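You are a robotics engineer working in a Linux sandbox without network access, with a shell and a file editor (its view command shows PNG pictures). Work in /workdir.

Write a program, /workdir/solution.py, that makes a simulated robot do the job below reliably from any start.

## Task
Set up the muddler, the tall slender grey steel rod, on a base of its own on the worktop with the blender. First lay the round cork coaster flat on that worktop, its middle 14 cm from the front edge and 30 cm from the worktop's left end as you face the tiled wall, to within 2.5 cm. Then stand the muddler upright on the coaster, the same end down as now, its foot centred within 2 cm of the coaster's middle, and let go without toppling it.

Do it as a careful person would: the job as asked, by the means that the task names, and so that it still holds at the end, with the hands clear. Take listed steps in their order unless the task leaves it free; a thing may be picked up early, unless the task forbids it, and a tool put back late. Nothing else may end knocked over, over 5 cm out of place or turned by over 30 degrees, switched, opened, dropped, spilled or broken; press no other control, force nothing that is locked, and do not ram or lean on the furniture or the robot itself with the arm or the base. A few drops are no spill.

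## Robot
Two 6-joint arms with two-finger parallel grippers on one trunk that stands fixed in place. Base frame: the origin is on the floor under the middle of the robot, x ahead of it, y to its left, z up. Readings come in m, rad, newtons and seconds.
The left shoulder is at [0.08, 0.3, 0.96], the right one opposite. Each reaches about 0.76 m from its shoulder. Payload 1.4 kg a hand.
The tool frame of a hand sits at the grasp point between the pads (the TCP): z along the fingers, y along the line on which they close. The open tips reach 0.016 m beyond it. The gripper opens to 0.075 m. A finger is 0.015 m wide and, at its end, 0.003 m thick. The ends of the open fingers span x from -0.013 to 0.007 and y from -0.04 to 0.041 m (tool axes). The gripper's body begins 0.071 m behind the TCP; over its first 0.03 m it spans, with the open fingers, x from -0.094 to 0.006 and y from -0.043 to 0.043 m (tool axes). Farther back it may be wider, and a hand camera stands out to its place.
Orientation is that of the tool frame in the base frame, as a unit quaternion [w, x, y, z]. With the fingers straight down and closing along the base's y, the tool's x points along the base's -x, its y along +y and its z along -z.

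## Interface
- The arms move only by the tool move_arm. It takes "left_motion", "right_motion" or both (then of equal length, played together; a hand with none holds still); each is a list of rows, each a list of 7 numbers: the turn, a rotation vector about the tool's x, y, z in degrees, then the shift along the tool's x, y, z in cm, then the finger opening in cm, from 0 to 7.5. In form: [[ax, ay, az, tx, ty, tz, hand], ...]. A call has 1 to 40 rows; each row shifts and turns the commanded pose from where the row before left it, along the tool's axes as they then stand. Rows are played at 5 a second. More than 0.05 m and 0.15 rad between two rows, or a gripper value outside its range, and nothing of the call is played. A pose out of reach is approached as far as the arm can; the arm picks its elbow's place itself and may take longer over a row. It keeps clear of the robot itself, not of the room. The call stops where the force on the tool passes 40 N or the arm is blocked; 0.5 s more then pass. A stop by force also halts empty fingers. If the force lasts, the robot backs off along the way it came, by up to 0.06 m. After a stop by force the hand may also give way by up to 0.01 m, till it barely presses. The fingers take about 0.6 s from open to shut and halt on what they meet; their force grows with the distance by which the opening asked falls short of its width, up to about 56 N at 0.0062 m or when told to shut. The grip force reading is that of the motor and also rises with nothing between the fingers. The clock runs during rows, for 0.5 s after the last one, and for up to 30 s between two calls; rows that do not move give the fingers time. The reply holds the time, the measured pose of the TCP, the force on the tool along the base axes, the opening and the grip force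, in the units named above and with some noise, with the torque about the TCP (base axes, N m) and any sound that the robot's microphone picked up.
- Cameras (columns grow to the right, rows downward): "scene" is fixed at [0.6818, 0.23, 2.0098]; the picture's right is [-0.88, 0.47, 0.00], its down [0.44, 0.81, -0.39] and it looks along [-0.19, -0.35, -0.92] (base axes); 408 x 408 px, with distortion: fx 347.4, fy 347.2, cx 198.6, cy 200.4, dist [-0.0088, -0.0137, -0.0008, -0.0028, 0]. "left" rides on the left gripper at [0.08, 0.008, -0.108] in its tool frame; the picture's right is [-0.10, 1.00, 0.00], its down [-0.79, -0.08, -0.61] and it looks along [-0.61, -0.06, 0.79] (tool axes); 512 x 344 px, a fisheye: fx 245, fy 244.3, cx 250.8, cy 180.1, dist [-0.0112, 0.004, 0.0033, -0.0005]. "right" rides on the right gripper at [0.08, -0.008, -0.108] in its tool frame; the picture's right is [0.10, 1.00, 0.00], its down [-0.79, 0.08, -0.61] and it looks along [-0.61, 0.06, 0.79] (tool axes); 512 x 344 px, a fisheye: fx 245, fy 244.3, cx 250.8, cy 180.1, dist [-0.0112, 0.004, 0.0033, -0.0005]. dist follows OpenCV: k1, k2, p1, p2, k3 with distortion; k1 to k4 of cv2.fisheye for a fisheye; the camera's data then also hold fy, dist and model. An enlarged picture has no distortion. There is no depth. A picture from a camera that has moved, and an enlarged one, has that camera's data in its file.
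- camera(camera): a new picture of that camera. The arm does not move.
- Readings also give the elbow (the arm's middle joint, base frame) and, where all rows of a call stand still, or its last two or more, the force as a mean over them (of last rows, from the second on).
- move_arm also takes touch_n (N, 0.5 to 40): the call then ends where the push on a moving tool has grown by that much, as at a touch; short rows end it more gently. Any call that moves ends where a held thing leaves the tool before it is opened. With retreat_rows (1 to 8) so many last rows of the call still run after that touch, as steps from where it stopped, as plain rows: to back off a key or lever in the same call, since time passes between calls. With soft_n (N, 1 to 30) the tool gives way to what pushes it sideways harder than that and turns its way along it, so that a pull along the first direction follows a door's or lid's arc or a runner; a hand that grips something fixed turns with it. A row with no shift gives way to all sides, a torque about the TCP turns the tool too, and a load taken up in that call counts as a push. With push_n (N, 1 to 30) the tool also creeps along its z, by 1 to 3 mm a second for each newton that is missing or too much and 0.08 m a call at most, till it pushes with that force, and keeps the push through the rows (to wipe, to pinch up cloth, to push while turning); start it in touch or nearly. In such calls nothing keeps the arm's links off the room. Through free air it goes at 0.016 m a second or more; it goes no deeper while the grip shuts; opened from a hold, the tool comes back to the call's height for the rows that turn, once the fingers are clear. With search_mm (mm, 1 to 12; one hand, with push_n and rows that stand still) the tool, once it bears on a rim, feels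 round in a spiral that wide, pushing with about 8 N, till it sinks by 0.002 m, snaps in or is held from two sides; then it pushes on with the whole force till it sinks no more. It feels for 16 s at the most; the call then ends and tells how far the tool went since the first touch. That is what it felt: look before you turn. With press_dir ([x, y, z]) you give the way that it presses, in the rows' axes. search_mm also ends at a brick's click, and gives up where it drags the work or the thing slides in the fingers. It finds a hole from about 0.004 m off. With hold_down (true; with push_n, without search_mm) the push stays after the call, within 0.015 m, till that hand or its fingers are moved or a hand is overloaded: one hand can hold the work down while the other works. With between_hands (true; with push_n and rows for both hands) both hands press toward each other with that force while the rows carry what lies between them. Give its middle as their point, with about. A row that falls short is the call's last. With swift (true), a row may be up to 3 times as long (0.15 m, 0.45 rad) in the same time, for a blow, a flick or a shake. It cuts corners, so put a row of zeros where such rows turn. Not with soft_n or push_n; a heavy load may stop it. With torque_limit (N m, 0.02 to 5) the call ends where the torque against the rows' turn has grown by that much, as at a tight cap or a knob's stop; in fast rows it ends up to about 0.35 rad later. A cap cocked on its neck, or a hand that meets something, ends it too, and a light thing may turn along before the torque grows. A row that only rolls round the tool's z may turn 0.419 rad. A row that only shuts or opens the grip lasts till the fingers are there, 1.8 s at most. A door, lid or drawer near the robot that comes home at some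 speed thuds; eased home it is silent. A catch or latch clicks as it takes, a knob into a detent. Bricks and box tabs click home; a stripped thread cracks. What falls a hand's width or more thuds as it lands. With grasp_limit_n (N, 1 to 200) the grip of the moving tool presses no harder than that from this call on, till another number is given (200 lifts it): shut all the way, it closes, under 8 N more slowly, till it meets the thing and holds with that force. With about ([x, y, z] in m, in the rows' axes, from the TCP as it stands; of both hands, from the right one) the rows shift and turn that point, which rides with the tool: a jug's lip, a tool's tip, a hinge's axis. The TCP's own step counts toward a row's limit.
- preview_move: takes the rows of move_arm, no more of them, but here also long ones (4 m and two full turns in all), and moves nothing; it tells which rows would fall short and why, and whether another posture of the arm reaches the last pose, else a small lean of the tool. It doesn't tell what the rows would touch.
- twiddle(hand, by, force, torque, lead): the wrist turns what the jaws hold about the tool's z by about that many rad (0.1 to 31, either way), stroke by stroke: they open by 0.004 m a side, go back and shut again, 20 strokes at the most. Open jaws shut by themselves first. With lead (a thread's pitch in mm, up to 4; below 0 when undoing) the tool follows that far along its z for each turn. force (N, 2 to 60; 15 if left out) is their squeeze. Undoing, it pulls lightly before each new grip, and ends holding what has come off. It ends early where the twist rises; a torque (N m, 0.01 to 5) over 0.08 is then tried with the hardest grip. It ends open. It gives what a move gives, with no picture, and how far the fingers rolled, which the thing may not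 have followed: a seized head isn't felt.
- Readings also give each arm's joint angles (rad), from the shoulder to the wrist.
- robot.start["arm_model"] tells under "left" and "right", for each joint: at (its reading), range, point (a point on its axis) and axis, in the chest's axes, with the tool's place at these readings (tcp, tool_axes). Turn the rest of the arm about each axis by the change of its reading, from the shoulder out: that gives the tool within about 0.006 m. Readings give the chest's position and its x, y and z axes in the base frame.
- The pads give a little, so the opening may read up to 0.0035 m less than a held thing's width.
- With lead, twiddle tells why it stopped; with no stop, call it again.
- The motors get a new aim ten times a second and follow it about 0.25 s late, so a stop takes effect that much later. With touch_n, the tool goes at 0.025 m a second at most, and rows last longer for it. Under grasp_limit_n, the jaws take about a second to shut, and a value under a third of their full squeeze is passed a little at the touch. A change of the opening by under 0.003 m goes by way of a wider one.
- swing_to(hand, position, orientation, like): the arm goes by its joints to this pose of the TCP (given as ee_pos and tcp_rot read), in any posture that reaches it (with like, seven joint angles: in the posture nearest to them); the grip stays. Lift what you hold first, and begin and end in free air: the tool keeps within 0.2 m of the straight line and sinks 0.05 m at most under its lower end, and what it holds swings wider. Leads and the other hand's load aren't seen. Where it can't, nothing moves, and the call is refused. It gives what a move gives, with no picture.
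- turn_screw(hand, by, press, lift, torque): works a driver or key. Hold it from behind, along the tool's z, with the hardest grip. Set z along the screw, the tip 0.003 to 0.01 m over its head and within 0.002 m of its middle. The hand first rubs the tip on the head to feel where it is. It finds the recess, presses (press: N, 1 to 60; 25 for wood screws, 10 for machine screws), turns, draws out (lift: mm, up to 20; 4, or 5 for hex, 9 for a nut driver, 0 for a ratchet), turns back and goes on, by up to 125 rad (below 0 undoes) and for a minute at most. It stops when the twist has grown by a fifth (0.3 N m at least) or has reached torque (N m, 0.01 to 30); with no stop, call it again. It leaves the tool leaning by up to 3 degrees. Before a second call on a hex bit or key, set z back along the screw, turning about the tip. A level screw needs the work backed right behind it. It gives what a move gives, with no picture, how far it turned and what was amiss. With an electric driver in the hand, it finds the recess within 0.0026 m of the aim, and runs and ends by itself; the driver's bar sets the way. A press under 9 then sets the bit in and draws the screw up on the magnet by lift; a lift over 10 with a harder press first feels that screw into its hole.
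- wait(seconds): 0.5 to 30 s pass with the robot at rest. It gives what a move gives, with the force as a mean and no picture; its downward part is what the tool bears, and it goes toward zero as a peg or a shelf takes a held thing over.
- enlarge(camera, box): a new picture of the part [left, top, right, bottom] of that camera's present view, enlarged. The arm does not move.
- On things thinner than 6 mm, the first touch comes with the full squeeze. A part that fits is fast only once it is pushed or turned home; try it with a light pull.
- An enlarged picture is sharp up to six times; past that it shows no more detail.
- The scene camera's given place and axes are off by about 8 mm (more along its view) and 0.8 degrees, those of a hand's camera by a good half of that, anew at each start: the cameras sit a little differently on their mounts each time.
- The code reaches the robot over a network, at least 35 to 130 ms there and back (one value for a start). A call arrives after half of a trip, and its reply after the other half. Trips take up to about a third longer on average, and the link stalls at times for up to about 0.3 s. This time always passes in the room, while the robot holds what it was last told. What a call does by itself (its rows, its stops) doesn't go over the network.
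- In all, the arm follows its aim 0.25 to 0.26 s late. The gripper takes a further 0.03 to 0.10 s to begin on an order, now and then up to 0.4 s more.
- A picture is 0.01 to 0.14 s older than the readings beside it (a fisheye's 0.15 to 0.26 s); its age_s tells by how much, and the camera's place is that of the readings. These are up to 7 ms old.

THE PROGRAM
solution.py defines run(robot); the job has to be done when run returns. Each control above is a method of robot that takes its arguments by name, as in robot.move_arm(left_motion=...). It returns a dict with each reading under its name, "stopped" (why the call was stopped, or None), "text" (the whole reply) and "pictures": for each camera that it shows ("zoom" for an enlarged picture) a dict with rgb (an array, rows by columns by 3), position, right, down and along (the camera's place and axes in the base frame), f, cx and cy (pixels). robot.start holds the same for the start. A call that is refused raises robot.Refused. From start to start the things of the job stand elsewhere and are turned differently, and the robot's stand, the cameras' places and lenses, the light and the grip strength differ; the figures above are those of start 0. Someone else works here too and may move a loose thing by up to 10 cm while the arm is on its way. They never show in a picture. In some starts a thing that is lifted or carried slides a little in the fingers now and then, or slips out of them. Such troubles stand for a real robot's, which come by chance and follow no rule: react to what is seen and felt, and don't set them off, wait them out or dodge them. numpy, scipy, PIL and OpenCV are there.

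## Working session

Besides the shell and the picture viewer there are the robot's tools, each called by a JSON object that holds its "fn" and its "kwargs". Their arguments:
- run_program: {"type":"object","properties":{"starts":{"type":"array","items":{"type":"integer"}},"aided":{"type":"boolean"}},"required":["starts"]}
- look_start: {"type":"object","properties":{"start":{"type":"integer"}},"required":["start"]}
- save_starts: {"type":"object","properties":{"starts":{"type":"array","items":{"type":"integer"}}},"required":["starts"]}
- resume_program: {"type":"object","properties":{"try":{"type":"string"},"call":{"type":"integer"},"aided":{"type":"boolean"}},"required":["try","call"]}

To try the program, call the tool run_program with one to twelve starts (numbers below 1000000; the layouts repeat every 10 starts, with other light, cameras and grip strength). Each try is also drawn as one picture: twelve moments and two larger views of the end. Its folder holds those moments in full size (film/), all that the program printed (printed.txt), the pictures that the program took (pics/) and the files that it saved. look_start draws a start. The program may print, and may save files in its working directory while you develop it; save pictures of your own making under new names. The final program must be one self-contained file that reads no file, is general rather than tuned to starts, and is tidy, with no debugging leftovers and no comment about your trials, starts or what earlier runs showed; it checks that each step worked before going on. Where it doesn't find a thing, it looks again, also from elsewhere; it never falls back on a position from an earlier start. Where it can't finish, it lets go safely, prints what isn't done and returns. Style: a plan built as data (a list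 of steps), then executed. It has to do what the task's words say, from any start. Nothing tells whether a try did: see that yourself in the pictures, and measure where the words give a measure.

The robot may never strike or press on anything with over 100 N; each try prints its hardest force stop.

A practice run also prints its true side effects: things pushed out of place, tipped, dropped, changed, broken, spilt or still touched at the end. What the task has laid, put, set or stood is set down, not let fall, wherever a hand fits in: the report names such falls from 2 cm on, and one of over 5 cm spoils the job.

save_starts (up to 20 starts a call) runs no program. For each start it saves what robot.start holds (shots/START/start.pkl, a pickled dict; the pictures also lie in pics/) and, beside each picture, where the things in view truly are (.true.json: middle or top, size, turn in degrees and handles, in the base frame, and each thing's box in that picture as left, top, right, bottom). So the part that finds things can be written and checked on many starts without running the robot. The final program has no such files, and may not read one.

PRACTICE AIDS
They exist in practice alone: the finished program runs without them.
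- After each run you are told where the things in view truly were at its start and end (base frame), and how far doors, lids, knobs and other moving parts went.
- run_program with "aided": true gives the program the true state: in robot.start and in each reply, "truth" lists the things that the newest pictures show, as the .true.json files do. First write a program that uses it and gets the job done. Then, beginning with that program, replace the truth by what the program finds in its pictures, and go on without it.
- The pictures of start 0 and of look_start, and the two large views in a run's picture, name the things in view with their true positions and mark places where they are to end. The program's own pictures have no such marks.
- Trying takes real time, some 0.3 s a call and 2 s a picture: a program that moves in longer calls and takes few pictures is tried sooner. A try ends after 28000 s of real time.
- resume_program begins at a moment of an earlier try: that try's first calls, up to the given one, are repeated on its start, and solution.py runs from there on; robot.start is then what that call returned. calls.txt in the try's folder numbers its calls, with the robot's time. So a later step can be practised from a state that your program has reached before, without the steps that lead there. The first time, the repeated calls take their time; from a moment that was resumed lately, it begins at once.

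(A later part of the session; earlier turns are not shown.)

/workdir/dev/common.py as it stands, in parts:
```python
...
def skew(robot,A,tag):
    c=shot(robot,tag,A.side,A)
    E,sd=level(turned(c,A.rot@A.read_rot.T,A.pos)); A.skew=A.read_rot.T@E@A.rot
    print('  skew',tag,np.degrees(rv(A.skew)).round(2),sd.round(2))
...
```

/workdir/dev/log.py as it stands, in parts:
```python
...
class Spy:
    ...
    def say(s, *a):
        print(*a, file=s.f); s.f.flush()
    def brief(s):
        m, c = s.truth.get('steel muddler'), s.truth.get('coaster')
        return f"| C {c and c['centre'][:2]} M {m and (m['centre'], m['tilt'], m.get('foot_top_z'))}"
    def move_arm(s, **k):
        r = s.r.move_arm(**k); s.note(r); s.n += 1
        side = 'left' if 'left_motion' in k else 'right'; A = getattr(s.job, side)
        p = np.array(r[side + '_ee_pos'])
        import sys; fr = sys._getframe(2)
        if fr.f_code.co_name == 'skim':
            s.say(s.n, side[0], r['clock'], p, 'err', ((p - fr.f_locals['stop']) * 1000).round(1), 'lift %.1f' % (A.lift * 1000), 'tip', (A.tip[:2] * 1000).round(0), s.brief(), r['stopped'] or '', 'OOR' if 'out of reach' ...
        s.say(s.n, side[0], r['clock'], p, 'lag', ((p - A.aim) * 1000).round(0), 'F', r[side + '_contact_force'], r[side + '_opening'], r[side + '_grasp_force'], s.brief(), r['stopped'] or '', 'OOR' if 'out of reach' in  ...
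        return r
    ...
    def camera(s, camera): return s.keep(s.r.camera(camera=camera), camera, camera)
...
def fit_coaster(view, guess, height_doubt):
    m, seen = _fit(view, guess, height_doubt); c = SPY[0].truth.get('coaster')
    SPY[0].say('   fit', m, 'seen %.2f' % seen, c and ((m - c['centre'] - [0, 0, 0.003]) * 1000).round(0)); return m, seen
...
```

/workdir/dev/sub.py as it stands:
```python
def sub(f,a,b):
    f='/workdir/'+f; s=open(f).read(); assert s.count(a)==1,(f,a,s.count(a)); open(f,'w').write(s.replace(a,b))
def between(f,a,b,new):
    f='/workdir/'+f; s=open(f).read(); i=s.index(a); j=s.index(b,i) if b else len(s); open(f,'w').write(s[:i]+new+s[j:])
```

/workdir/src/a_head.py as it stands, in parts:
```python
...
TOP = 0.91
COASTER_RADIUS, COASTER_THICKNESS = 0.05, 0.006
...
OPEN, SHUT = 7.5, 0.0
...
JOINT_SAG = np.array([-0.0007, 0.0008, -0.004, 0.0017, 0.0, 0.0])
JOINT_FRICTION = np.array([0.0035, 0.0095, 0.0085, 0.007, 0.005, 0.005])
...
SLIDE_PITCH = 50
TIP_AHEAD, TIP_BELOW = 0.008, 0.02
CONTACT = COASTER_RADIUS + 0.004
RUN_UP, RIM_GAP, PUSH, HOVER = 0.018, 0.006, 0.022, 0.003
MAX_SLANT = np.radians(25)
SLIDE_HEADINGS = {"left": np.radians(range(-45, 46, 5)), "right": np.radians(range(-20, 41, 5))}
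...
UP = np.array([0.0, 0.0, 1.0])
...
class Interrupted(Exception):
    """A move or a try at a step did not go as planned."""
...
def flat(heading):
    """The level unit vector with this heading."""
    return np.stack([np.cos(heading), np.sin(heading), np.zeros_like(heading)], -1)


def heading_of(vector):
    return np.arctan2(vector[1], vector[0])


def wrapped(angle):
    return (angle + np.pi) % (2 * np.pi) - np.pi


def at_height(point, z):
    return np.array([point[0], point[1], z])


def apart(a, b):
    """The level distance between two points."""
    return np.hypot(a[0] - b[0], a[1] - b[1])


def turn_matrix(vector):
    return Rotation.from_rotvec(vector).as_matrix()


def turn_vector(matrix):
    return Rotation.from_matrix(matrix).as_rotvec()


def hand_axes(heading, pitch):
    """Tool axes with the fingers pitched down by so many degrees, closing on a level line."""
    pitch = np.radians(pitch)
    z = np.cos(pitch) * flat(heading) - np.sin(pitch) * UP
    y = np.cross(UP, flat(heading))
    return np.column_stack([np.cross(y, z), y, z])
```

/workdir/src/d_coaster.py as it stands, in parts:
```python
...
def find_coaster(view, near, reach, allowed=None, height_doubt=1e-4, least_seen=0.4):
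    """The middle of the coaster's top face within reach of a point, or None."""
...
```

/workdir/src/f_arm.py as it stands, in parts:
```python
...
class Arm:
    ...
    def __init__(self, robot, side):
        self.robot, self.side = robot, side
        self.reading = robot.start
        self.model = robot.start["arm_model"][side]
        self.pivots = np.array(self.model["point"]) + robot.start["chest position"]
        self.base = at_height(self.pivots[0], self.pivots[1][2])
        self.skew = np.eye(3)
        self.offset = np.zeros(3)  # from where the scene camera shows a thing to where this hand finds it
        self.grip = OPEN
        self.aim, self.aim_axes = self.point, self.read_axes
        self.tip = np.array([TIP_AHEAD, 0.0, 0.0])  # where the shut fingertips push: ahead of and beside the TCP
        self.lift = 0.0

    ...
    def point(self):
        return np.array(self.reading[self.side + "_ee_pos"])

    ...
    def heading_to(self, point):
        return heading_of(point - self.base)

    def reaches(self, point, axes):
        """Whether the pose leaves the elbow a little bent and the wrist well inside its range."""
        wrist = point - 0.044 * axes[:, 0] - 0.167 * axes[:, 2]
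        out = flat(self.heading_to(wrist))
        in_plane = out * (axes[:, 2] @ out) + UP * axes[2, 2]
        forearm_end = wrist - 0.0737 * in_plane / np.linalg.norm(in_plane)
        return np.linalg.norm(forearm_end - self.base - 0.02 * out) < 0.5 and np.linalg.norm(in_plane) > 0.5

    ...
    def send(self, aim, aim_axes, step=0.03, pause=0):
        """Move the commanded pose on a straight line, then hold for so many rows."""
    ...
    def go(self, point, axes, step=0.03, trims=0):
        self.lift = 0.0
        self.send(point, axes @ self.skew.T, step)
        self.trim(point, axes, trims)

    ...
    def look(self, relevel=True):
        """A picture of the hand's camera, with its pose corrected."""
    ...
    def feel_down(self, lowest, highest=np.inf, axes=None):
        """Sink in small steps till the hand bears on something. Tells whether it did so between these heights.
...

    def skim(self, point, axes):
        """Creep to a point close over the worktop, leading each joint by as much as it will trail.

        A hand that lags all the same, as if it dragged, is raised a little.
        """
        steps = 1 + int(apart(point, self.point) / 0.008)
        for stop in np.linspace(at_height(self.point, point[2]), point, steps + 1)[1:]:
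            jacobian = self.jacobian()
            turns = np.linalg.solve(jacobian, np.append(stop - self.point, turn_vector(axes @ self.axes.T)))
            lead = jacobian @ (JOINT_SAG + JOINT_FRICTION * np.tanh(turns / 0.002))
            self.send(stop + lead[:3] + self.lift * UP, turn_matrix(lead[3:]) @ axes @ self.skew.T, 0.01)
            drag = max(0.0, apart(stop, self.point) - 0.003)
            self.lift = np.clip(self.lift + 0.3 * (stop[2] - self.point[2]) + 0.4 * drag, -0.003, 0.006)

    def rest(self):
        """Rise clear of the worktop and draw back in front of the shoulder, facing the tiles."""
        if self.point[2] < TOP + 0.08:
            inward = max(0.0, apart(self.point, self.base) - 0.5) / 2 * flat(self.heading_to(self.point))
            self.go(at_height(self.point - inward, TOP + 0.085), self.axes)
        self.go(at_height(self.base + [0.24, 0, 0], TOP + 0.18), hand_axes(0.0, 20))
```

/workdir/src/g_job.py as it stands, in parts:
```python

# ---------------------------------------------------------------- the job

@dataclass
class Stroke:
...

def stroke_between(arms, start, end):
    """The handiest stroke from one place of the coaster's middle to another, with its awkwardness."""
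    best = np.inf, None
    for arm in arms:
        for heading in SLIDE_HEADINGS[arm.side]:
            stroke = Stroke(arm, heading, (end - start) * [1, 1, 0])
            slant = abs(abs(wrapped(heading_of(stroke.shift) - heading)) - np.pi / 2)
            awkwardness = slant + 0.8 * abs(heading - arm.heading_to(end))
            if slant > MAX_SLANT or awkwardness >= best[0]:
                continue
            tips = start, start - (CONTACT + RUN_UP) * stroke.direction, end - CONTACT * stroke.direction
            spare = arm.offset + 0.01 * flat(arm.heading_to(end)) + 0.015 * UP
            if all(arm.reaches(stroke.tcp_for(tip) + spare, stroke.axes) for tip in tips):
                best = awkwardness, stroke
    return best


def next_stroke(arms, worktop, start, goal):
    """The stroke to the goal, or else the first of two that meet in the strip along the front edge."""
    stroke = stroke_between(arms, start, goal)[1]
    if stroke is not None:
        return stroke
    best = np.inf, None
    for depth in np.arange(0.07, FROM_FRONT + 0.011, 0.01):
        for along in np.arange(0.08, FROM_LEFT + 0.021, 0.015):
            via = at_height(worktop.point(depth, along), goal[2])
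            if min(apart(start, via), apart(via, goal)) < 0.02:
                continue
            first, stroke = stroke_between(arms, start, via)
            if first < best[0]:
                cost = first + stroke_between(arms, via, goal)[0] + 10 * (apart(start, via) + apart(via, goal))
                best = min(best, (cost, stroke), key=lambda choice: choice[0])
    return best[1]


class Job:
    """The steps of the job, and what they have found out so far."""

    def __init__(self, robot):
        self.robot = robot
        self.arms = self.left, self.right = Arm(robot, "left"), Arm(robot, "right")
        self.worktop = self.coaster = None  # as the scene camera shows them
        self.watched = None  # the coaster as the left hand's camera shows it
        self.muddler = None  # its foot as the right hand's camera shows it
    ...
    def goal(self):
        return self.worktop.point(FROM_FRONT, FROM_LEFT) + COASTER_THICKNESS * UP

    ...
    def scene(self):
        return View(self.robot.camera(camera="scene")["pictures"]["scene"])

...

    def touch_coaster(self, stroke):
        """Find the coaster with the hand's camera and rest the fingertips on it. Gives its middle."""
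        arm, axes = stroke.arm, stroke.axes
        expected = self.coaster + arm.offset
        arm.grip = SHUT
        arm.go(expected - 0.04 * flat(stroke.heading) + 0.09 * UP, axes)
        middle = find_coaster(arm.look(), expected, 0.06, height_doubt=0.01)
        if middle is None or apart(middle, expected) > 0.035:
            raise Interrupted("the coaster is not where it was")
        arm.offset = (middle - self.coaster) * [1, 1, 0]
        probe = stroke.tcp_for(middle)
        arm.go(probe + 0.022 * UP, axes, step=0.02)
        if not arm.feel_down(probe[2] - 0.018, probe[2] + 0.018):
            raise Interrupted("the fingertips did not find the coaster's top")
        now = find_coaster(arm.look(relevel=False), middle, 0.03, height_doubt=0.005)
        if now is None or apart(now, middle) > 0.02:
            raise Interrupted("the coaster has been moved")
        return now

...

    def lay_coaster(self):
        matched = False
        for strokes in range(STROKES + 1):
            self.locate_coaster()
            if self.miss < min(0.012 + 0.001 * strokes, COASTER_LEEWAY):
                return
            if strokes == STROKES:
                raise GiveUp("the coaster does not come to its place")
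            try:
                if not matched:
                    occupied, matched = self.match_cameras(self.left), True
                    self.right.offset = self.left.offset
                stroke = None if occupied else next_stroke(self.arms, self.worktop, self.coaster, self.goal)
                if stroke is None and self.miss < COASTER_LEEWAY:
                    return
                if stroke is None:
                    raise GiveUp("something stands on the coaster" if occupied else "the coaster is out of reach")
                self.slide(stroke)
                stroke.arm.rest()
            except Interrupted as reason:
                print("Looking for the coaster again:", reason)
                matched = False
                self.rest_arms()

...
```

{"fn": "run_program", "kwargs": {"starts": [27,28,49], "aided": true}}

```text
start 27: the program ran to its end; ended at 330 s after 358 calls; force stops 0; side effects: none; picture: runs/019_start27/film.png
truly, at the start (base frame, m): coaster middle [0.453, -0.029, 0.913], turned -23.0 degrees; left back bar worktop top [0.688, -0.073, 0.91], turned -90.0 degrees; steel muddler middle [0.675, -0.155, 1.012], turned -126.0 degrees; sponge middle [0.49, -0.23, 0.926]; blender speed dial middle [0.619, 0.004, 0.995], turned to 0.0 degrees (shut 0.0, open 120.0); blender middle [0.71, 0.02, 0.985], turned -80.0 degrees
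truly, at the end (base frame, m): coaster middle [0.522, -0.074, 0.913], turned -16.0 degrees; left back bar worktop top [0.688, -0.073, 0.91], turned -90.0 degrees; steel muddler middle [0.522, -0.077, 1.018], turned -114.0 degrees; sponge middle [0.49, -0.23, 0.926]; blender speed dial middle [0.619, 0.004, 0.995], turned to 0.0 degrees (shut 0.0, open 120.0)
truly, parts that move: blender speed dial turns from 0 (shut) to 120 (open) degrees: 0 at the start, 0 to 0 on the way, 0 at the end; back bar cupboard door turns from 0 (shut) to 94 (open) degrees: 0 at the start, 0 to 0 on the way, 0 at the end
STROKE right h=40 shift=[ 67. -41.]
Looking for the coaster again: the coaster has been moved
STROKE left h=-45 shift=[37. 35.]
STROKE right h=35 shift=[ 12. -18.]
STROKE right h=-5 shift=[ -4. -33.]
STROKE right h=40 shift=[-18.  19.]
foot [11. 11.] true [6. 8.] tilt 3
foot [ 2. -1.] true [-5. -4.] tilt 3
foot [ 3. -3.] true [ 0. -3.] tilt 0
foot [4. 0.] true [ 0. -3.] tilt 0
Done: the muddler stands on the coaster.

start 28: the program ran to its end; ended at 191 s after 193 calls; force stops 0; side effects: none; picture: runs/019_start28/film.png
truly, at the start (base frame, m): coaster middle [0.565, 0.207, 0.913], turned 100.0 degrees; left back bar worktop top [0.738, -0.023, 0.91], turned -90.0 degrees; steel muddler middle [0.716, -0.307, 1.012], turned 160.0 degrees; sponge middle [0.54, -0.18, 0.926]
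truly, at the end (base frame, m): coaster middle [0.571, -0.014, 0.913], turned 99.0 degrees; left back bar worktop top [0.738, -0.023, 0.91], turned -90.0 degrees; steel muddler middle [0.564, -0.012, 1.018], turned -170.0 degrees; sponge middle [0.54, -0.18, 0.926]
truly, parts that move: blender speed dial turns from 0 (shut) to 120 (open) degrees: 0 at the start, 0 to 0 on the way, 0 at the end; back bar cupboard door turns from 0 (shut) to 94 (open) degrees: 0 at the start, 0 to 0 on the way, 0 at the end; tap spout turns from 0 (shut) to 60 (open) degrees: 0 at the start, 0 to 0 on the way, 0 at the end
STROKE left h=0 shift=[   3. -227.]
foot [13. -0.] true [5. 0.] tilt 2
foot [-2.  0.] true [-10.   0.] tilt 2
foot [-1. -2.] true [-7.  2.] tilt 0
foot [-2.  5.] true [-7.  2.] tilt 0
Done: the muddler stands on the coaster.

start 49: the program ran to its end; ended at 155 s after 159 calls; force stops 0; side effects: none; picture: runs/019_start49/film.png
truly, at the start (base frame, m): coaster middle [0.489, 0.008, 0.913], turned 151.0 degrees; left back bar worktop top [0.688, -0.073, 0.91], turned -90.0 degrees; steel muddler middle [0.623, -0.263, 1.012], turned 103.0 degrees; sponge middle [0.49, -0.23, 0.926]; blender speed dial middle [0.619, 0.004, 0.995], turned to 0.0 degrees (shut 0.0, open 120.0); blender middle [0.71, 0.02, 0.985], turned -80.0 degrees
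truly, at the end (base frame, m): coaster middle [0.519, -0.066, 0.913], turned 151.0 degrees; left back bar worktop top [0.688, -0.073, 0.91], turned -90.0 degrees; steel muddler middle [0.515, -0.064, 1.018], turned 129.0 degrees; sponge middle [0.49, -0.23, 0.926]; blender speed dial middle [0.619, 0.004, 0.995], turned to 0.0 degrees (shut 0.0, open 120.0)
truly, parts that move: blender speed dial turns from 0 (shut) to 120 (open) degrees: 0 at the start, 0 to 0 on the way, 0 at the end; back bar cupboard door turns from 0 (shut) to 94 (open) degrees: 0 at the start, 0 to 0 on the way, 0 at the end
STROKE right h=25 shift=[ 30. -78.]
foot [10.  5.] true [5. 5.] tilt 0
foot [-0.  1.] true [-4.  2.] tilt 0
foot [0. 0.] true [-4.  2.] tilt 0
foot [-2.  5.] true [-4.  2.] tilt 0
Done: the muddler stands on the coaster.
```

```bash
cd /workdir && cat > dev/k.sh <<'EOF'
#!/bin/sh
# run, stroke number: skim lines and fits of one stroke
awk -v n=$2 '/STROKE/{c++} c==n{print} c==n&&/coaster off/{exit}' runs/$1/trace.txt | grep "STROKE\| err \| fit \|coaster off" | sed -e 's/  */ /g' -e 's/\[ /[/g' -e 's/\. / /g' -e 's/\.\]/]/g' -e 's/ M .*//' -e 's/^\([0-9]*\) \([lr]\) [0-9.]* /\1\2/'
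EOF
chmod +x dev/k.sh; for k in 2 3 4; do dev/k.sh 019_start27 $k; done; cat > dev/zs.py <<'EOF'
import sys,glob,re,numpy as np
for r in sorted(sum((glob.glob('runs/'+p) for p in sys.argv[1:]),[])):
    E=[];L=[]
    for l in open(r+'/trace.txt'):
        m=re.search(r'err \[(.*?)\] lift (\S+)',l)
        if m: E.append(np.array(m.group(1).split(),float)); L.append(float(m.group(2)))
    if E:
        E=np.array(E); print(r[5:],len(E),'z err',np.percentile(E[:,2],[0,5,50,95,100]).round(1),'lat',np.percentile(np.hypot(E[:,0],E[:,1]),[50,95,100]).round(1),'lift',np.percentile(L,[0,50,100]).round(1))
EOF
python dev/zs.py '019_*'
```

```text
STROKE left h=-45 shift=[37 35]
 fit [0.4713 -0.0909 0.9193] seen 1.00 [-1 -10 3]
 fit [0.4737 -0.0961 0.9199] seen 0.82 [-1 -13 4]
62l[0.4173 -0.1408 0.9481] err [1.4 -0.8 2.2] lift 0.0 tip [8 0] | C [0.475, -0.083]
63l[0.4177 -0.1399 0.9412] err [1.8 0.1 1.3] lift -0.7 tip [8 0] | C [0.475, -0.083]
64l[0.4168 -0.1401 0.9358] err [0.9 -0.1 -0.1] lift -1.1 tip [8 0] | C [0.475, -0.083]
65l[0.4181 -0.1408 0.9361] err [2.2 -0.8 2.2] lift -1.0 tip [8 0] | C [0.475, -0.083]
66l[0.425 -0.135 0.9343] err [1.5 0.1 0.4] lift -1.7 tip [8 0] | C [0.475, -0.083]
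67l[0.43 -0.1279 0.9329] err [1.2 1.6 -1 ] lift -1.8 tip [8 0] | C [0.475, -0.083]
68l[0.435 -0.1239 0.9326] err [0.8 -0.1 -1.3] lift -1.5 tip [8 0] | C [0.475, -0.083]
69l[0.4406 -0.1195 0.933 ] err [1.1 -1.4 -0.9] lift -1.1 tip [8 0] | C [0.478, -0.08]
70l[0.4431 -0.1168 0.9325] err [-1.8 -4.3 -1.4] lift -0.8 tip [8 0] | C [0.48, -0.078]
 fit [0.4799 -0.0868 0.9217] seen 0.82 [-0 -9 6]
 fit [0.4626 -0.0821 0.916 ] seen 0.53 [-17 -4 0]
74l[0.4376 -0.1164 0.9338] err [1.1 -0.2 -1.9] lift 0.3 tip [10 -4] | C [0.481, -0.077]
75l[0.4311 -0.115 0.9338] err [1.3 0.7 -1.9] lift 0.8 tip [10 -4] | C [0.481, -0.077]
76l[0.4361 -0.1103 0.9333] err [-0 0.4 -2.4] lift 1.4 tip [10 -4] | C [0.481, -0.077]
77l[0.4407 -0.1055 0.9335] err [-0.5 0.8 -2.2] lift 2.1 tip [10 -4] | C [0.485, -0.074]
78l[0.4485 -0.1029 0.9384] err [2.3 -0.9 2.7] lift 2.8 tip [10 -4] | C [0.49, -0.07]
79l[0.4525 -0.1 0.9377] err [1.3 -2.4 2 ] lift 2.0 tip [10 -4] | C [0.491, -0.07]
 fit [0.4904 -0.0792 0.921 ] seen 0.76 [-1 -9 5]
 fit [0.473 -0.074 0.916] seen 0.47 [-18 -4 0]
83l[0.4514 -0.1039 0.9395] err [2.4 -0.1 4.5] lift 1.4 tip [9 -8] | C [0.491, -0.07]
84l[0.446 -0.1089 0.9373] err [0.5 -1.2 2.3] lift 0.0 tip [9 -8] | C [0.491, -0.07]
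85l[0.4507 -0.1043 0.9366] err [-0.4 -0.4 1.6] lift -0.6 tip [9 -8] | C [0.491, -0.069]
86l[0.4572 -0.0985 0.9359] err [1.1 0.4 0.9] lift -1.1 tip [9 -8] | C [0.498, -0.063]
87l[0.4619 -0.0938 0.9362] err [0.7 0.1 1.2] lift -1.4 tip [9 -8] | C [0.502, -0.059]
88l[0.4673 -0.0881 0.9358] err [1.1 0.8 0.8] lift -1.7 tip [9 -8] | C [0.508, -0.053]
 fit [0.5066 -0.0621 0.9205] seen 0.78 [-1 -9 4]
 fit [0.4893 -0.0566 0.916 ] seen 0.57 [-19 -4 0]
 fit [0.4885 -0.0557 0.916 ] seen 1.00 [-19 -3 0]
coaster off [-12 18] true [-10 20]
STROKE right h=35 shift=[12 -18]
 fit [0.4918 -0.0517 0.9354] seen 1.00 [-16 1 19]
 fit [0.4932 -0.0506 0.935 ] seen 0.85 [-17 1 19]
116r[0.4456 0.0038 0.9533] err [-0.2 -0.3 0.4] lift 0.0 tip [8 0] | C [0.51, -0.052]
117r[0.448 0.0041 0.9493] err [2.2 -0 2.4] lift -0.1 tip [8 0] | C [0.51, -0.052]
118r[0.4463 0.0041 0.9428] err [0.5 -0 -0.1] lift -0.8 tip [8 0] | C [0.51, -0.052]
119r[0.4461 0.0036 0.9405] err [0.3 -0.5 -0.4] lift -0.8 tip [8 0] | C [0.51, -0.052]
120r[0.4513 -0.0033 0.9402] err [1 -0.8 -0.7] lift -0.7 tip [8 0] | C [0.51, -0.052]
121r[0.4546 -0.0086 0.9393] err [0 0 -1.6] lift -0.5 tip [8 0] | C [0.51, -0.052]
122r[0.4583 -0.0137 0.9398] err [-0.5 1.1 -1.1] lift -0.0 tip [8 0] | C [0.51, -0.052]
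123r[0.463 -0.0207 0.9404] err [-0 0.2 -0.5] lift 0.3 tip [8 0] | C [0.514, -0.055]
124r[0.4667 -0.0263 0.94 ] err [-0.6 0.7 -0.9] lift 0.5 tip [8 0] | C [0.518, -0.059]
 fit [0.5035 -0.0565 0.9361] seen 0.64 [-14 2 20]
 fit [0.4993 -0.0612 0.916 ] seen 0.57 [-19 -2 0]
128r[0.4712 -0.0215 0.9453] err [-0.6 0.2 3.3] lift 0.7 tip [4 4] | C [0.518, -0.059]
129r[0.4778 -0.0166 0.9446] err [0.9 0.4 2.6] lift -0.2 tip [4 4] | C [0.519, -0.058]
130r[0.4835 -0.0124 0.9448] err [1.6 -0.1 2.8] lift -1.0 tip [4 4] | C [0.521, -0.057]
131r[0.4888 -0.0055 0.9452] err [1.8 2.2 3.2] lift -1.8 tip [4 4] | C [0.522, -0.056]
132r[0.4953 -0.0023 0.9448] err [3.2 0.7 2.8] lift -2.8 tip [4 4] | C [0.525, -0.054]
133r[0.4966 -0.0042 0.9451] err [1.4 4 3.1] lift -3.0 tip [4 4] | C [0.525, -0.054]
134r[0.4971 -0.0075 0.9455] err [1.9 6.5 3.5] lift -3.0 tip [4 4] | C [0.525, -0.055]
135r[0.4974 -0.0153 0.9453] err [2.3 4.6 3.3] lift -2.5 tip [4 4] | C [0.525, -0.058]
 fit [0.5096 -0.0567 0.9362] seen 0.81 [-15 1 20]
 fit [0.5292 -0.0677 0.916 ] seen 0.00 [4 -10 0]
139r[0.5034 -0.0101 0.9448] err [0.7 1.5 2.7] lift -2.6 tip [1 8] | C [0.527, -0.057]
140r[0.51 -0.0076 0.9447] err [2.1 0.1 2.6] lift -3.0 tip [1 8] | C [0.528, -0.056]
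141r[0.5144 -0.0032 0.945 ] err [1.2 0.7 2.9] lift -3.0 tip [1 8] | C [0.531, -0.055]
142r[0.5159 -0.0056 0.9455] err [1.9 3.5 3.4] lift -3.0 tip [1 8] | C [0.531, -0.055]
143r[0.5156 -0.009 0.9458] err [2 5.9 3.7] lift -3.0 tip [1 8] | C [0.53, -0.056]
144r[0.515 -0.0154 0.9456] err [1.8 5.4 3.5] lift -2.8 tip [1 8] | C [0.53, -0.058]
 fit [0.516 -0.0572 0.9357] seen 0.93 [-14 1 20]
148r[0.5212 -0.01 0.9448] err [2.3 0.1 3.2] lift -2.8 tip [-1 10] | C [0.532, -0.057]
149r[0.5252 -0.0043 0.9448] err [2.4 0.3 3.2] lift -3.0 tip [-1 10] | C [0.533, -0.055]
150r[0.5269 -0.0068 0.9453] err [2.5 3.1 3.7] lift -3.0 tip [-1 10] | C [0.533, -0.055]
151r[0.5259 -0.0102 0.9457] err [2.3 5.2 4.1] lift -3.0 tip [-1 10] | C [0.533, -0.056]
152r[0.5248 -0.0153 0.9457] err [2 5.7 4.1] lift -3.0 tip [-1 10] | C [0.533, -0.058]
 fit [0.5182 -0.0576 0.9357] seen 0.90 [-15 0 20]
156r[0.5271 -0.0113 0.9448] err [2.2 -1.1 3.2] lift -3.0 tip [-1 10] | C [0.534, -0.058]
157r[0.5277 -0.0062 0.945 ] err [2.7 -1.1 3.4] lift -3.0 tip [-1 10] | C [0.534, -0.057]
158r[0.5293 -0.0094 0.9457] err [2.9 4.2 4.1] lift -3.0 tip [-1 10] | C [0.534, -0.057]
159r[0.5277 -0.0161 0.9457] err [2.7 5 4.1] lift -3.0 tip [-1 10] | C [0.533, -0.059]
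 fit [0.5194 -0.0584 0.9356] seen 0.94 [-14 1 20]
163r[0.5296 -0.0119 0.9448] err [3 -0.7 3.3] lift -3.0 tip [-1 10] | C [0.535, -0.059]
164r[0.5302 -0.0082 0.9449] err [4.6 -1.9 3.4] lift -3.0 tip [-1 10] | C [0.535, -0.057]
165r[0.5317 -0.0114 0.9455] err [3.8 3.5 4 ] lift -3.0 tip [-1 10] | C [0.535, -0.057]
166r[0.5288 -0.0174 0.9457] err [3.2 4.1 4.2] lift -3.0 tip [-1 10] | C [0.534, -0.06]
 fit [0.5196 -0.059 0.9357] seen 0.93 [-14 1 20]
170r[0.5294 -0.0136 0.9448] err [2.7 -1 3.2] lift -3.0 tip [1 10] | C [0.534, -0.059]
171r[0.5286 -0.0096 0.9448] err [3.9 -2 3.2] lift -3.0 tip [1 10] | C [0.534, -0.058]
 fit [0.5151 -0.0604 0.916 ] seen 1.00 [-19 -2 0]
coaster off [14 13] true [16 15]
STROKE right h=-5 shift=[-4 -33]
 fit [0.5183 -0.0446 0.933 ] seen 1.00 [-16 13 17]
 fit [0.5215 -0.0461 0.9335] seen 0.86 [-16 11 18]
196r[0.5286 0.0157 0.9535] err [0.8 0.2 1.9] lift 0.0 tip [1 10] | C [0.537, -0.057]
197r[0.5274 0.0143 0.945 ] err [-0.4 -1.2 -0.6] lift -0.6 tip [1 10] | C [0.537, -0.057]
198r[0.5282 0.0153 0.9421] err [0.4 -0.2 0.5] lift -0.4 tip [1 10] | C [0.537, -0.057]
199r[0.5285 0.0156 0.9383] err [0.7 0.1 -1.3] lift -0.5 tip [1 10] | C [0.537, -0.057]
200r[0.529 0.0119 0.939 ] err [1.4 2.9 -0.6] lift -0.2 tip [1 10] | C [0.537, -0.057]
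201r[0.5274 0.0045 0.9387] err [0.6 2.2 -0.9] lift 0.1 tip [1 10] | C [0.537, -0.057]
202r[0.5261 -0.0026 0.9388] err [0.2 1.7 -0.8] lift 0.4 tip [1 10] | C [0.537, -0.064]
203r[0.5256 -0.009 0.9384] err [0.5 1.9 -1.2] lift 0.6 tip [1 10] | C [0.537, -0.07]
204r[0.5243 -0.0165 0.939 ] err [0.1 1.1 -0.6] lift 1.0 tip [1 10] | C [0.536, -0.077]
205r[0.524 -0.0237 0.9394] err [0.6 0.5 -0.2] lift 1.2 tip [1 10] | C [0.536, -0.084]
 fit [0.525 -0.0736 0.9348] seen 0.83 [-11 11 19]
 fit [0.5176 -0.0872 0.916 ] seen 0.57 [-18 -2 0]
209r[0.5263 -0.0288 0.9387] err [-2 -0.4 -2.2] lift 1.2 tip [-3 7] | C [0.537, -0.089]
210r[0.5335 -0.0317 0.9432] err [0.5 1.1 2.3] lift 1.9 tip [-3 7] | C [0.537, -0.091]
 fit [0.525 -0.0801 0.9347] seen 0.86 [-12 11 19]
 fit [0.5208 -0.0977 0.916 ] seen 0.24 [-16 -7 0]
 fit [0.5186 -0.0928 0.916 ] seen 1.00 [-18 -2 0]
coaster off [18 -19] true [19 -18]
019_start27 90 z err [-2.4 -2.   1.   4.1  4.8] lat [1.7 5.7 6.8] lift [-3.  -0.6  2.8]
019_start28 43 z err [-2.3 -0.6  0.4  0.9  2.1] lat [1.2 1.9 3.9] lift [-3.  -1.8  0. ]
019_start49 24 z err [-1.8 -1.5 -0.4  3.5  4.8] lat [1.6 3.2 4. ] lift [-1.2  0.1  1.5]
```

```bash
cd /workdir && python - <<'EOF'
exec(open('dev/sub.py').read())
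sub('src/a_head.py','RUN_UP, RIM_GAP, PUSH, HOVER = 0.018, 0.006, 0.022, 0.003','RUN_UP, RIM_GAP, PUSH, HOVER = 0.018, 0.01, 0.022, 0.0022')
sub('src/f_arm.py','''        self.tip = np.array([TIP_AHEAD, 0.0, 0.0])  # where the shut fingertips push: ahead of and beside the TCP
''','''        self.tip_ahead = TIP_AHEAD  # from the TCP to where the shut fingertips push
''')
between('src/f_arm.py','    def skim(','    def rest(','''    def nudge(self, point, axes):
        """Take a short step, leading each joint by as much as it will trail."""
        jacobian = self.jacobian()
        turns = np.linalg.solve(jacobian, np.append(point - self.point, turn_vector(axes @ self.axes.T)))
        lead = jacobian @ (JOINT_SAG + JOINT_FRICTION * np.tanh(turns / 0.002))
        self.send(point + lead[:3] + self.lift * UP, turn_matrix(lead[3:]) @ axes @ self.skew.T, 0.01)

    def skim(self, point, axes):
        """Creep to a point close over the worktop. A hand too high sinks before it goes on; one that drags is eased."""
        steps = 1 + int(apart(point, self.point) / 0.008)
        for stop in np.linspace(self.point, point, steps + 1)[1:]:
            for _ in range(3):
                self.nudge(at_height(stop, np.clip(self.point[2], point[2] - 0.001, point[2])), axes)
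                excess, drag = self.point[2] - point[2], max(0.0, apart(stop, self.point) - 0.004)
                self.lift = np.clip(self.lift - 0.4 * max(0.0, excess) + 0.4 * drag, -0.003, 0.005)
                if excess < 0.0015:
                    break

''')
between('src/g_job.py','# ---------------------------------------------------------------- the job','def stroke_between(','''# ---------------------------------------------------------------- sliding

@dataclass
class Stroke:
    """One slide of the coaster by a shift, with the hand at a heading. Places are as that hand finds them."""
    arm: Arm
    heading: float
    shift: np.ndarray
    direction: np.ndarray
    contact: float = CONTACT  # from the fingertips to the coaster's middle
    height: float = TOP + TIP_BELOW  # of the TCP
    middle: np.ndarray = None

    @property
    def axes(self):
        return hand_axes(self.heading, SLIDE_PITCH)

    def tcp_over(self, point):
        return at_height(point - self.arm.tip_ahead * flat(self.heading), self.height)

    def tcp_behind(self, middle, gap=0.0):
        return self.tcp_over(middle - (self.contact + gap) * self.direction)

    def touch(self, middle):
        """Rest the fingertips on the coaster, to learn the height at which they meet its rim."""
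        arm = self.arm
        self.height = middle[2] + TIP_BELOW
        arm.go(self.tcp_over(middle) + 0.022 * UP, self.axes, step=0.02)
        if not arm.feel_down(self.height - 0.018, self.height + 0.018):
            raise Interrupted("the fingertips did not find the coaster's top")
        self.height = arm.point[2] - COASTER_THICKNESS + HOVER
        self.middle = find_coaster(arm.look(relevel=False), middle, 0.03, height_doubt=0.005)
        if self.middle is None or apart(self.middle, middle) > 0.02:
            raise Interrupted("the coaster has been moved")

    def set_down(self):
        """Lift the fingertips and lower them behind the coaster."""
        behind = self.tcp_behind(self.middle, RUN_UP)
        self.arm.go(at_height(self.arm.point, self.height + 0.026), self.axes, step=0.011)
        self.arm.go(behind + 0.02 * UP, self.axes, step=0.015)
        for above in (0.012, 0.005, 0.0):
            self.arm.skim(behind + above * UP, self.axes)

    def push(self, distance):
        """Push straight on, and learn from where the coaster went just where the fingertips bear on it."""
        arm, direction = self.arm, self.direction
        arm.skim(self.tcp_behind(self.middle, -distance), self.axes)
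        ridden_up = arm.point[2] > self.height + COASTER_THICKNESS / 2
        expected = self.middle + (arm.point - self.tcp_behind(self.middle)) @ direction * direction
        middle, seen = fit_coaster(arm.look(relevel=False), expected, 0.002)
        if seen < 0.35 or apart(middle, expected) > 0.018:
            raise Interrupted("the coaster is no longer at the fingertips")
        self.height += 0.5 * (middle[2] - self.middle[2]) - 0.0
        self.middle = middle
        if ridden_up:
            return self.set_down()
        overshoot = (middle - expected) @ direction
        veer = (middle - expected - overshoot * direction) @ flat(self.heading)
        self.contact = np.clip(self.contact + 0.6 * overshoot, CONTACT - 0.012, CONTACT + 0.008)
        arm.tip_ahead = np.clip(arm.tip_ahead - np.clip(0.7 * veer, -0.003, 0.003), -0.006, 0.02)

    def steer(self, target):
        """Turn towards the target, as far as the fingers' side can push; go round clear of the rim for that."""
        now = heading_of(self.direction)
        square = self.heading + np.copysign(np.pi / 2, wrapped(now - self.heading))
        wanted = now + np.clip(wrapped(heading_of(target - self.middle) - now), -MAX_STEER, MAX_STEER)
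        self.direction = flat(square + np.clip(wrapped(wanted - square), -1.4 * MAX_SLANT, 1.4 * MAX_SLANT))
        if abs((self.tcp_behind(self.middle) - self.arm.point) @ np.cross(UP, self.direction)) > 0.004:
            self.arm.skim(self.tcp_behind(self.middle, RIM_GAP), self.axes)

    def lift_off(self):
        away = -0.012 * self.direction - 0.01 * flat(self.heading) + 0.03 * UP
        self.arm.go(self.arm.point + away, self.axes, step=0.01)


''')
sub('src/g_job.py','''        self.height += 0.5 * (middle[2] - self.middle[2]) - 0.0
''','''        self.height += 0.6 * (middle[2] - self.middle[2])
''')
sub('src/a_head.py','MAX_SLANT = np.radians(25)','MAX_SLANT, MAX_STEER = np.radians(25), np.radians(15)')
between('src/g_job.py','    best = np.inf, None\n    for arm in arms:','def next_stroke(','''    best = np.inf, None
    shift = (end - start) * [1, 1, 0]
    for arm in arms:
        for heading in SLIDE_HEADINGS[arm.side]:
            slant = abs(abs(wrapped(heading_of(shift) - heading)) - np.pi / 2)
            awkwardness = slant + 0.8 * abs(heading - arm.heading_to(end))
            if slant > MAX_SLANT or awkwardness >= best[0]:
                continue
            stroke = Stroke(arm, heading, shift, flat(heading_of(shift)))
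            poses = stroke.tcp_over(start), stroke.tcp_behind(start, RUN_UP), stroke.tcp_behind(end)
            spare = arm.offset + 0.01 * flat(arm.heading_to(end)) + 0.02 * UP
            if all(arm.reaches(pose + spare, stroke.axes) for pose in poses):
                best = awkwardness, stroke
    return best


''')
sub('src/g_job.py','''class Job:''','''# ---------------------------------------------------------------- the job

class Job:''')
between('src/g_job.py','    def touch_coaster(','    def lay_coaster(','''    def approach_coaster(self, stroke):
        """Bring the shut fingers over the coaster. Gives its middle as that hand's camera shows it."""
        arm = stroke.arm
        expected = self.coaster + arm.offset
        arm.grip = SHUT
        arm.go(expected - 0.04 * flat(stroke.heading) + 0.09 * UP, stroke.axes)
        middle = find_coaster(arm.look(), expected, 0.06, height_doubt=0.01)
        if middle is None or apart(middle, expected) > 0.035:
            raise Interrupted("the coaster is not where it was")
        arm.offset = (middle - self.coaster) * [1, 1, 0]
        return middle

    def slide(self, stroke):
        """Push the coaster along bit by bit, steering by the hand's camera and, near the end, by the scene camera."""
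        arm = stroke.arm
        stroke.touch(self.approach_coaster(stroke))
        stroke.set_down()
        target = self.coaster + arm.offset + stroke.shift
        for _ in range(int(np.linalg.norm(stroke.shift) / PUSH) + 5):
            distance = min(PUSH, 0.9 * (target - stroke.middle) @ stroke.direction)
            if distance < 0.003 or not arm.reaches(stroke.tcp_behind(stroke.middle, -distance), stroke.axes):
                break
            stroke.push(distance)
            if apart(target, stroke.middle) < 0.05:
                near = at_height(stroke.middle - arm.offset, self.goal[2])
                overhead = find_coaster(self.scene(), near, 0.03, least_seen=0.6)
                if overhead is not None:
                    target = stroke.middle + self.coaster + stroke.shift - overhead
            if (target - stroke.middle) @ stroke.direction > 0.008:
                stroke.steer(target)
        stroke.lift_off()

''')
between('dev/log.py',"        import sys; fr","        s.say(s.n, side[0], r['clock'], p, 'lag'","""        import sys; fr = sys._getframe(3)
        if fr.f_code.co_name == 'skim':
            s.say(s.n, side[0], r['clock'], p, 'err', ((p - at_height(fr.f_locals['stop'], fr.f_locals['point'][2])) * 1000).round(1), 'lift %.1f' % (A.lift * 1000), 'tip %.0f' % (A.tip_ahead * 1000), sys._getframe(4).f_code.co_name[:2], s.brief(), r['stopped'] or '', 'OOR' if 'out of reach' in r['text'] else ''); return r
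""")
EOF
dev/build.sh dev/log.py; cat dev/t3.py
```

```text
import pickle,json,numpy as np,time
exec(open('/workdir/solution.py').read())
class Rb: pass
for n in range(10):
    r=Rb(); r.start=pickle.load(open(f'/workdir/shots/{n}/start.pkl','rb'))
    T={t['name']:t for t in json.load(open(f'/workdir/shots/{n}/pics/000_scene.true.json'))['things']}
    arms=[Arm(r,'left'),Arm(r,'right')]
    c=np.array(T['coaster']['centre'])+[0,0,.003]; g=np.array(T['left back bar worktop']['top'])-[0.17,0,-0.006]
    w=Worktop(g+[-0.14,0.3,-0.006],flat(0.0),flat(-np.pi/2))
    def plan(c):
        out=[]
        for i in range(4):
            if apart(c,g)<0.008: break
            s=next_stroke(arms,w,c,g)
            if s is None: out.append(None); break
            c=c+s.shift; out.append((s.arm.side[0],round(np.degrees(s.heading)),(s.shift[:2]*1000).round(0).astype(int).tolist()))
        return out
    t=time.time(); print(n,g[:2],plan(c),round(time.time()-t,2))
    if n in (4,5):
      for a in range(0,360,45): print('   ',a,plan(g+0.015*flat(np.radians(a))),plan(g+0.05*flat(np.radians(a))))
```

{"fn": "run_program", "kwargs": {"starts": [27,22,26,25,43,57], "aided": true}}

```text
start 27: the program ran to its end; ended at 248 s after 268 calls; force stops 0; side effects: none; picture: runs/020_start27/film.png
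truly, at the start (base frame, m): coaster middle [0.453, -0.029, 0.913], turned -23.0 degrees; left back bar worktop top [0.688, -0.073, 0.91], turned -90.0 degrees; steel muddler middle [0.675, -0.155, 1.012], turned -126.0 degrees; sponge middle [0.49, -0.23, 0.926]; blender speed dial middle [0.619, 0.004, 0.995], turned to 0.0 degrees (shut 0.0, open 120.0); blender middle [0.71, 0.02, 0.985], turned -80.0 degrees
truly, at the end (base frame, m): coaster middle [0.525, -0.069, 0.913], turned -14.0 degrees; left back bar worktop top [0.688, -0.073, 0.91], turned -90.0 degrees; steel muddler middle [0.523, -0.069, 1.018], turned -114.0 degrees; sponge middle [0.49, -0.23, 0.926]; blender speed dial middle [0.619, 0.004, 0.995], turned to 0.0 degrees (shut 0.0, open 120.0)
truly, parts that move: blender speed dial turns from 0 (shut) to 120 (open) degrees: 0 at the start, 0 to 0 on the way, 0 at the end; back bar cupboard door turns from 0 (shut) to 94 (open) degrees: 0 at the start, 0 to 0 on the way, 0 at the end
STROKE right h=40 shift=[ 67. -41.]
STROKE right h=5 shift=[  2. -30.]
STROKE right h=35 shift=[-12.  17.]
foot [12.  7.] true [7. 5.] tilt 3
foot [0. 0.] true [-7.  0.] tilt 3
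foot [ 1. -1.] true [-2.  0.] tilt 0
foot [1. 2.] true [-2.  0.] tilt 0
Done: the muddler stands on the coaster.

start 22: the program ran to its end; ended at 174 s after 189 calls; force stops 0; side effects: none; picture: runs/020_start22/film.png
truly, at the start (base frame, m): coaster middle [0.448, 0.124, 0.913], turned 1.0 degrees; left back bar worktop top [0.688, -0.073, 0.91], turned -90.0 degrees; steel muddler middle [0.615, -0.331, 1.012], turned 26.0 degrees; sponge middle [0.49, -0.23, 0.926]; blender speed dial middle [0.619, 0.004, 0.995], turned to 0.0 degrees (shut 0.0, open 120.0); blender middle [0.71, 0.02, 0.985], turned -80.0 degrees
truly, at the end (base frame, m): coaster middle [0.523, -0.069, 0.913], turned 10.0 degrees; left back bar worktop top [0.688, -0.073, 0.91], turned -90.0 degrees; steel muddler middle [0.521, -0.069, 1.018], turned 54.0 degrees; sponge middle [0.49, -0.23, 0.926]; blender speed dial middle [0.619, 0.004, 0.995], turned to 0.0 degrees (shut 0.0, open 120.0)
truly, parts that move: blender speed dial turns from 0 (shut) to 120 (open) degrees: 0 at the start, 0 to 0 on the way, 0 at the end; back bar cupboard door turns from 0 (shut) to 94 (open) degrees: 0 at the start, 0 to 0 on the way, 0 at the end; tap spout turns from 0 (shut) to 60 (open) degrees: 0 at the start, 0 to 0 on the way, 0 at the end
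STROKE left h=15 shift=[  71. -195.]
foot [16.  9.] true [10.  9.] tilt 1
foot [ 1. -2.] true [-5. -1.] tilt 1
foot [ 1. -2.] true [-2.  0.] tilt 0
foot [1. 2.] true [-2.  0.] tilt 0
Done: the muddler stands on the coaster.

start 26: the program ran to its end; ended at 186 s after 200 calls; force stops 0; side effects: none; picture: runs/020_start26/film.png
truly, at the start (base frame, m): coaster middle [0.416, 0.167, 0.913], turned 107.0 degrees; left back bar worktop top [0.638, -0.073, 0.91], turned -90.0 degrees; steel muddler middle [0.615, -0.369, 1.012], turned 63.0 degrees; sponge middle [0.44, -0.23, 0.926]; blender speed dial middle [0.569, 0.004, 0.995], turned to 0.0 degrees (shut 0.0, open 120.0)
truly, at the end (base frame, m): coaster middle [0.469, -0.063, 0.913], turned 112.0 degrees; left back bar worktop top [0.638, -0.073, 0.91], turned -90.0 degrees; steel muddler middle [0.468, -0.064, 1.018], turned 101.0 degrees; sponge middle [0.44, -0.23, 0.926]; blender speed dial middle [0.569, 0.004, 0.995], turned to 0.0 degrees (shut 0.0, open 120.0)
truly, parts that move: blender speed dial turns from 0 (shut) to 120 (open) degrees: 0 at the start, 0 to 0 on the way, 0 at the end; back bar cupboard door turns from 0 (shut) to 94 (open) degrees: 0 at the start, 0 to 0 on the way, 0 at the end; tap spout turns from 0 (shut) to 60 (open) degrees: 0 at the start, 0 to 0 on the way, 0 at the end; tap lever turns from 0 (shut) to 40 (open) degrees: 0 at the start, 0 to 0 on the way, 0 at the end
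STROKE left h=10 shift=[  54. -236.]
foot [12.  9.] true [7. 6.] tilt 2
foot [0. 0.] true [-4. -3.] tilt 2
foot [ 0. -1.] true [-1. -1.] tilt 0
foot [1. 2.] true [-1. -1.] tilt 0
Done: the muddler stands on the coaster.

start 25: the program ran to its end; ended at 179 s after 198 calls; force stops 0; side effects: none; picture: runs/020_start25/film.png
truly, at the start (base frame, m): coaster middle [0.536, 0.185, 0.913], turned -41.0 degrees; left back bar worktop top [0.738, -0.023, 0.91], turned -90.0 degrees; steel muddler middle [0.707, -0.119, 1.012], turned -36.0 degrees; sponge middle [0.54, -0.18, 0.926]
truly, at the end (base frame, m): coaster middle [0.569, -0.018, 0.913], turned -42.0 degrees; left back bar worktop top [0.738, -0.023, 0.91], turned -90.0 degrees; steel muddler middle [0.561, -0.016, 1.018], turned -21.0 degrees; sponge middle [0.54, -0.18, 0.926]; blender speed dial middle [0.669, 0.054, 0.995], turned to 0.0 degrees (shut 0.0, open 120.0)
truly, parts that move: blender speed dial turns from 0 (shut) to 120 (open) degrees: 0 at the start, 0 to 0 on the way, 0 at the end; back bar cupboard door turns from 0 (shut) to 94 (open) degrees: 0 at the start, 0 to 0 on the way, 0 at the end
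STROKE left h=5 shift=[  31. -206.]
foot [13. -3.] true [ 3. -4.] tilt 3
foot [-3. -0.] true [-11.  -1.] tilt 3
foot [-3. -0.] true [-8.  2.] tilt 0
foot [-3.  5.] true [-8.  2.] tilt 0
Done: the muddler stands on the coaster.

start 43: the program ran to its end; ended at 377 s after 394 calls; force stops 0; side effects: none; picture: runs/020_start43/film.png
truly, at the start (base frame, m): coaster middle [0.377, 0.234, 0.913], turned 180.0 degrees; left back bar worktop top [0.638, -0.023, 0.91], turned -90.0 degrees; steel muddler middle [0.683, -0.154, 1.012], turned 130.0 degrees; sponge middle [0.44, -0.18, 0.926]; blender speed dial middle [0.569, 0.054, 0.995], turned to 0.0 degrees (shut 0.0, open 120.0); blender middle [0.66, 0.07, 0.985], turned -80.0 degrees; blender jug middle [0.664, 0.045, 1.163], turned -80.0 degrees
truly, at the end (base frame, m): coaster middle [0.468, -0.014, 0.913], turned 174.0 degrees; left back bar worktop top [0.638, -0.023, 0.91], turned -90.0 degrees; steel muddler middle [0.467, -0.012, 1.018], turned 154.0 degrees; sponge middle [0.44, -0.18, 0.926]; blender speed dial middle [0.569, 0.054, 0.995], turned to 0.0 degrees (shut 0.0, open 120.0); blender jug middle [0.664, 0.045, 1.163], turned -80.0 degrees; blender middle [0.66, 0.07, 0.985], turned -80.0 degrees
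truly, parts that move: blender speed dial turns from 0 (shut) to 120 (open) degrees: 0 at the start, 0 to 0 on the way, 0 at the end; back bar cupboard door turns from 0 (shut) to 94 (open) degrees: 0 at the start, 0 to 0 on the way, 0 at the end
STROKE left h=20 shift=[  90. -253.]
Looking for the coaster again: the coaster is no longer at the fingertips
STROKE left h=10 shift=[  26. -128.]
Could not sight the coaster from both hands: the left hand's camera does not show the coaster
Could not carry the muddler to the coaster: the coaster has been moved
foot [ 7. -2.] true [ 3. -4.] tilt 1
foot [3. 2.] true [-2.  1.] tilt 1
foot [3. 0.] true [-1.  2.] tilt 0
foot [2. 5.] true [-1.  2.] tilt 0
Done: the muddler stands on the coaster.

start 57: the program ran to its end; ended at 175 s after 168 calls; force stops 0; side effects: none; picture: runs/020_start57/film.png
truly, at the start (base frame, m): coaster middle [0.453, -0.029, 0.913], turned -23.0 degrees; left back bar worktop top [0.688, -0.073, 0.91], turned -90.0 degrees; steel muddler middle [0.675, -0.155, 1.012], turned -126.0 degrees; sponge middle [0.49, -0.23, 0.926]; blender speed dial middle [0.619, 0.004, 0.995], turned to 0.0 degrees (shut 0.0, open 120.0); blender middle [0.71, 0.02, 0.985], turned -80.0 degrees
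truly, at the end (base frame, m): coaster middle [0.517, -0.072, 0.913], turned -30.0 degrees; left back bar worktop top [0.688, -0.073, 0.91], turned -90.0 degrees; steel muddler middle [0.513, -0.072, 1.018], turned -115.0 degrees; sponge middle [0.49, -0.23, 0.926]; blender speed dial middle [0.619, 0.004, 0.995], turned to 0.0 degrees (shut 0.0, open 120.0)
truly, parts that move: blender speed dial turns from 0 (shut) to 120 (open) degrees: 0 at the start, 0 to 0 on the way, 0 at the end; back bar cupboard door turns from 0 (shut) to 94 (open) degrees: 0 at the start, 0 to 0 on the way, 0 at the end
STROKE right h=40 shift=[ 65. -42.]
foot [14.  6.] true [8. 5.] tilt 2
foot [-2.  1.] true [-7. -1.] tilt 2
foot [-2.  1.] true [-4.  0.] tilt 0
foot [-2.  2.] true [-4.  0.] tilt 0
Done: the muddler stands on the coaster.
```

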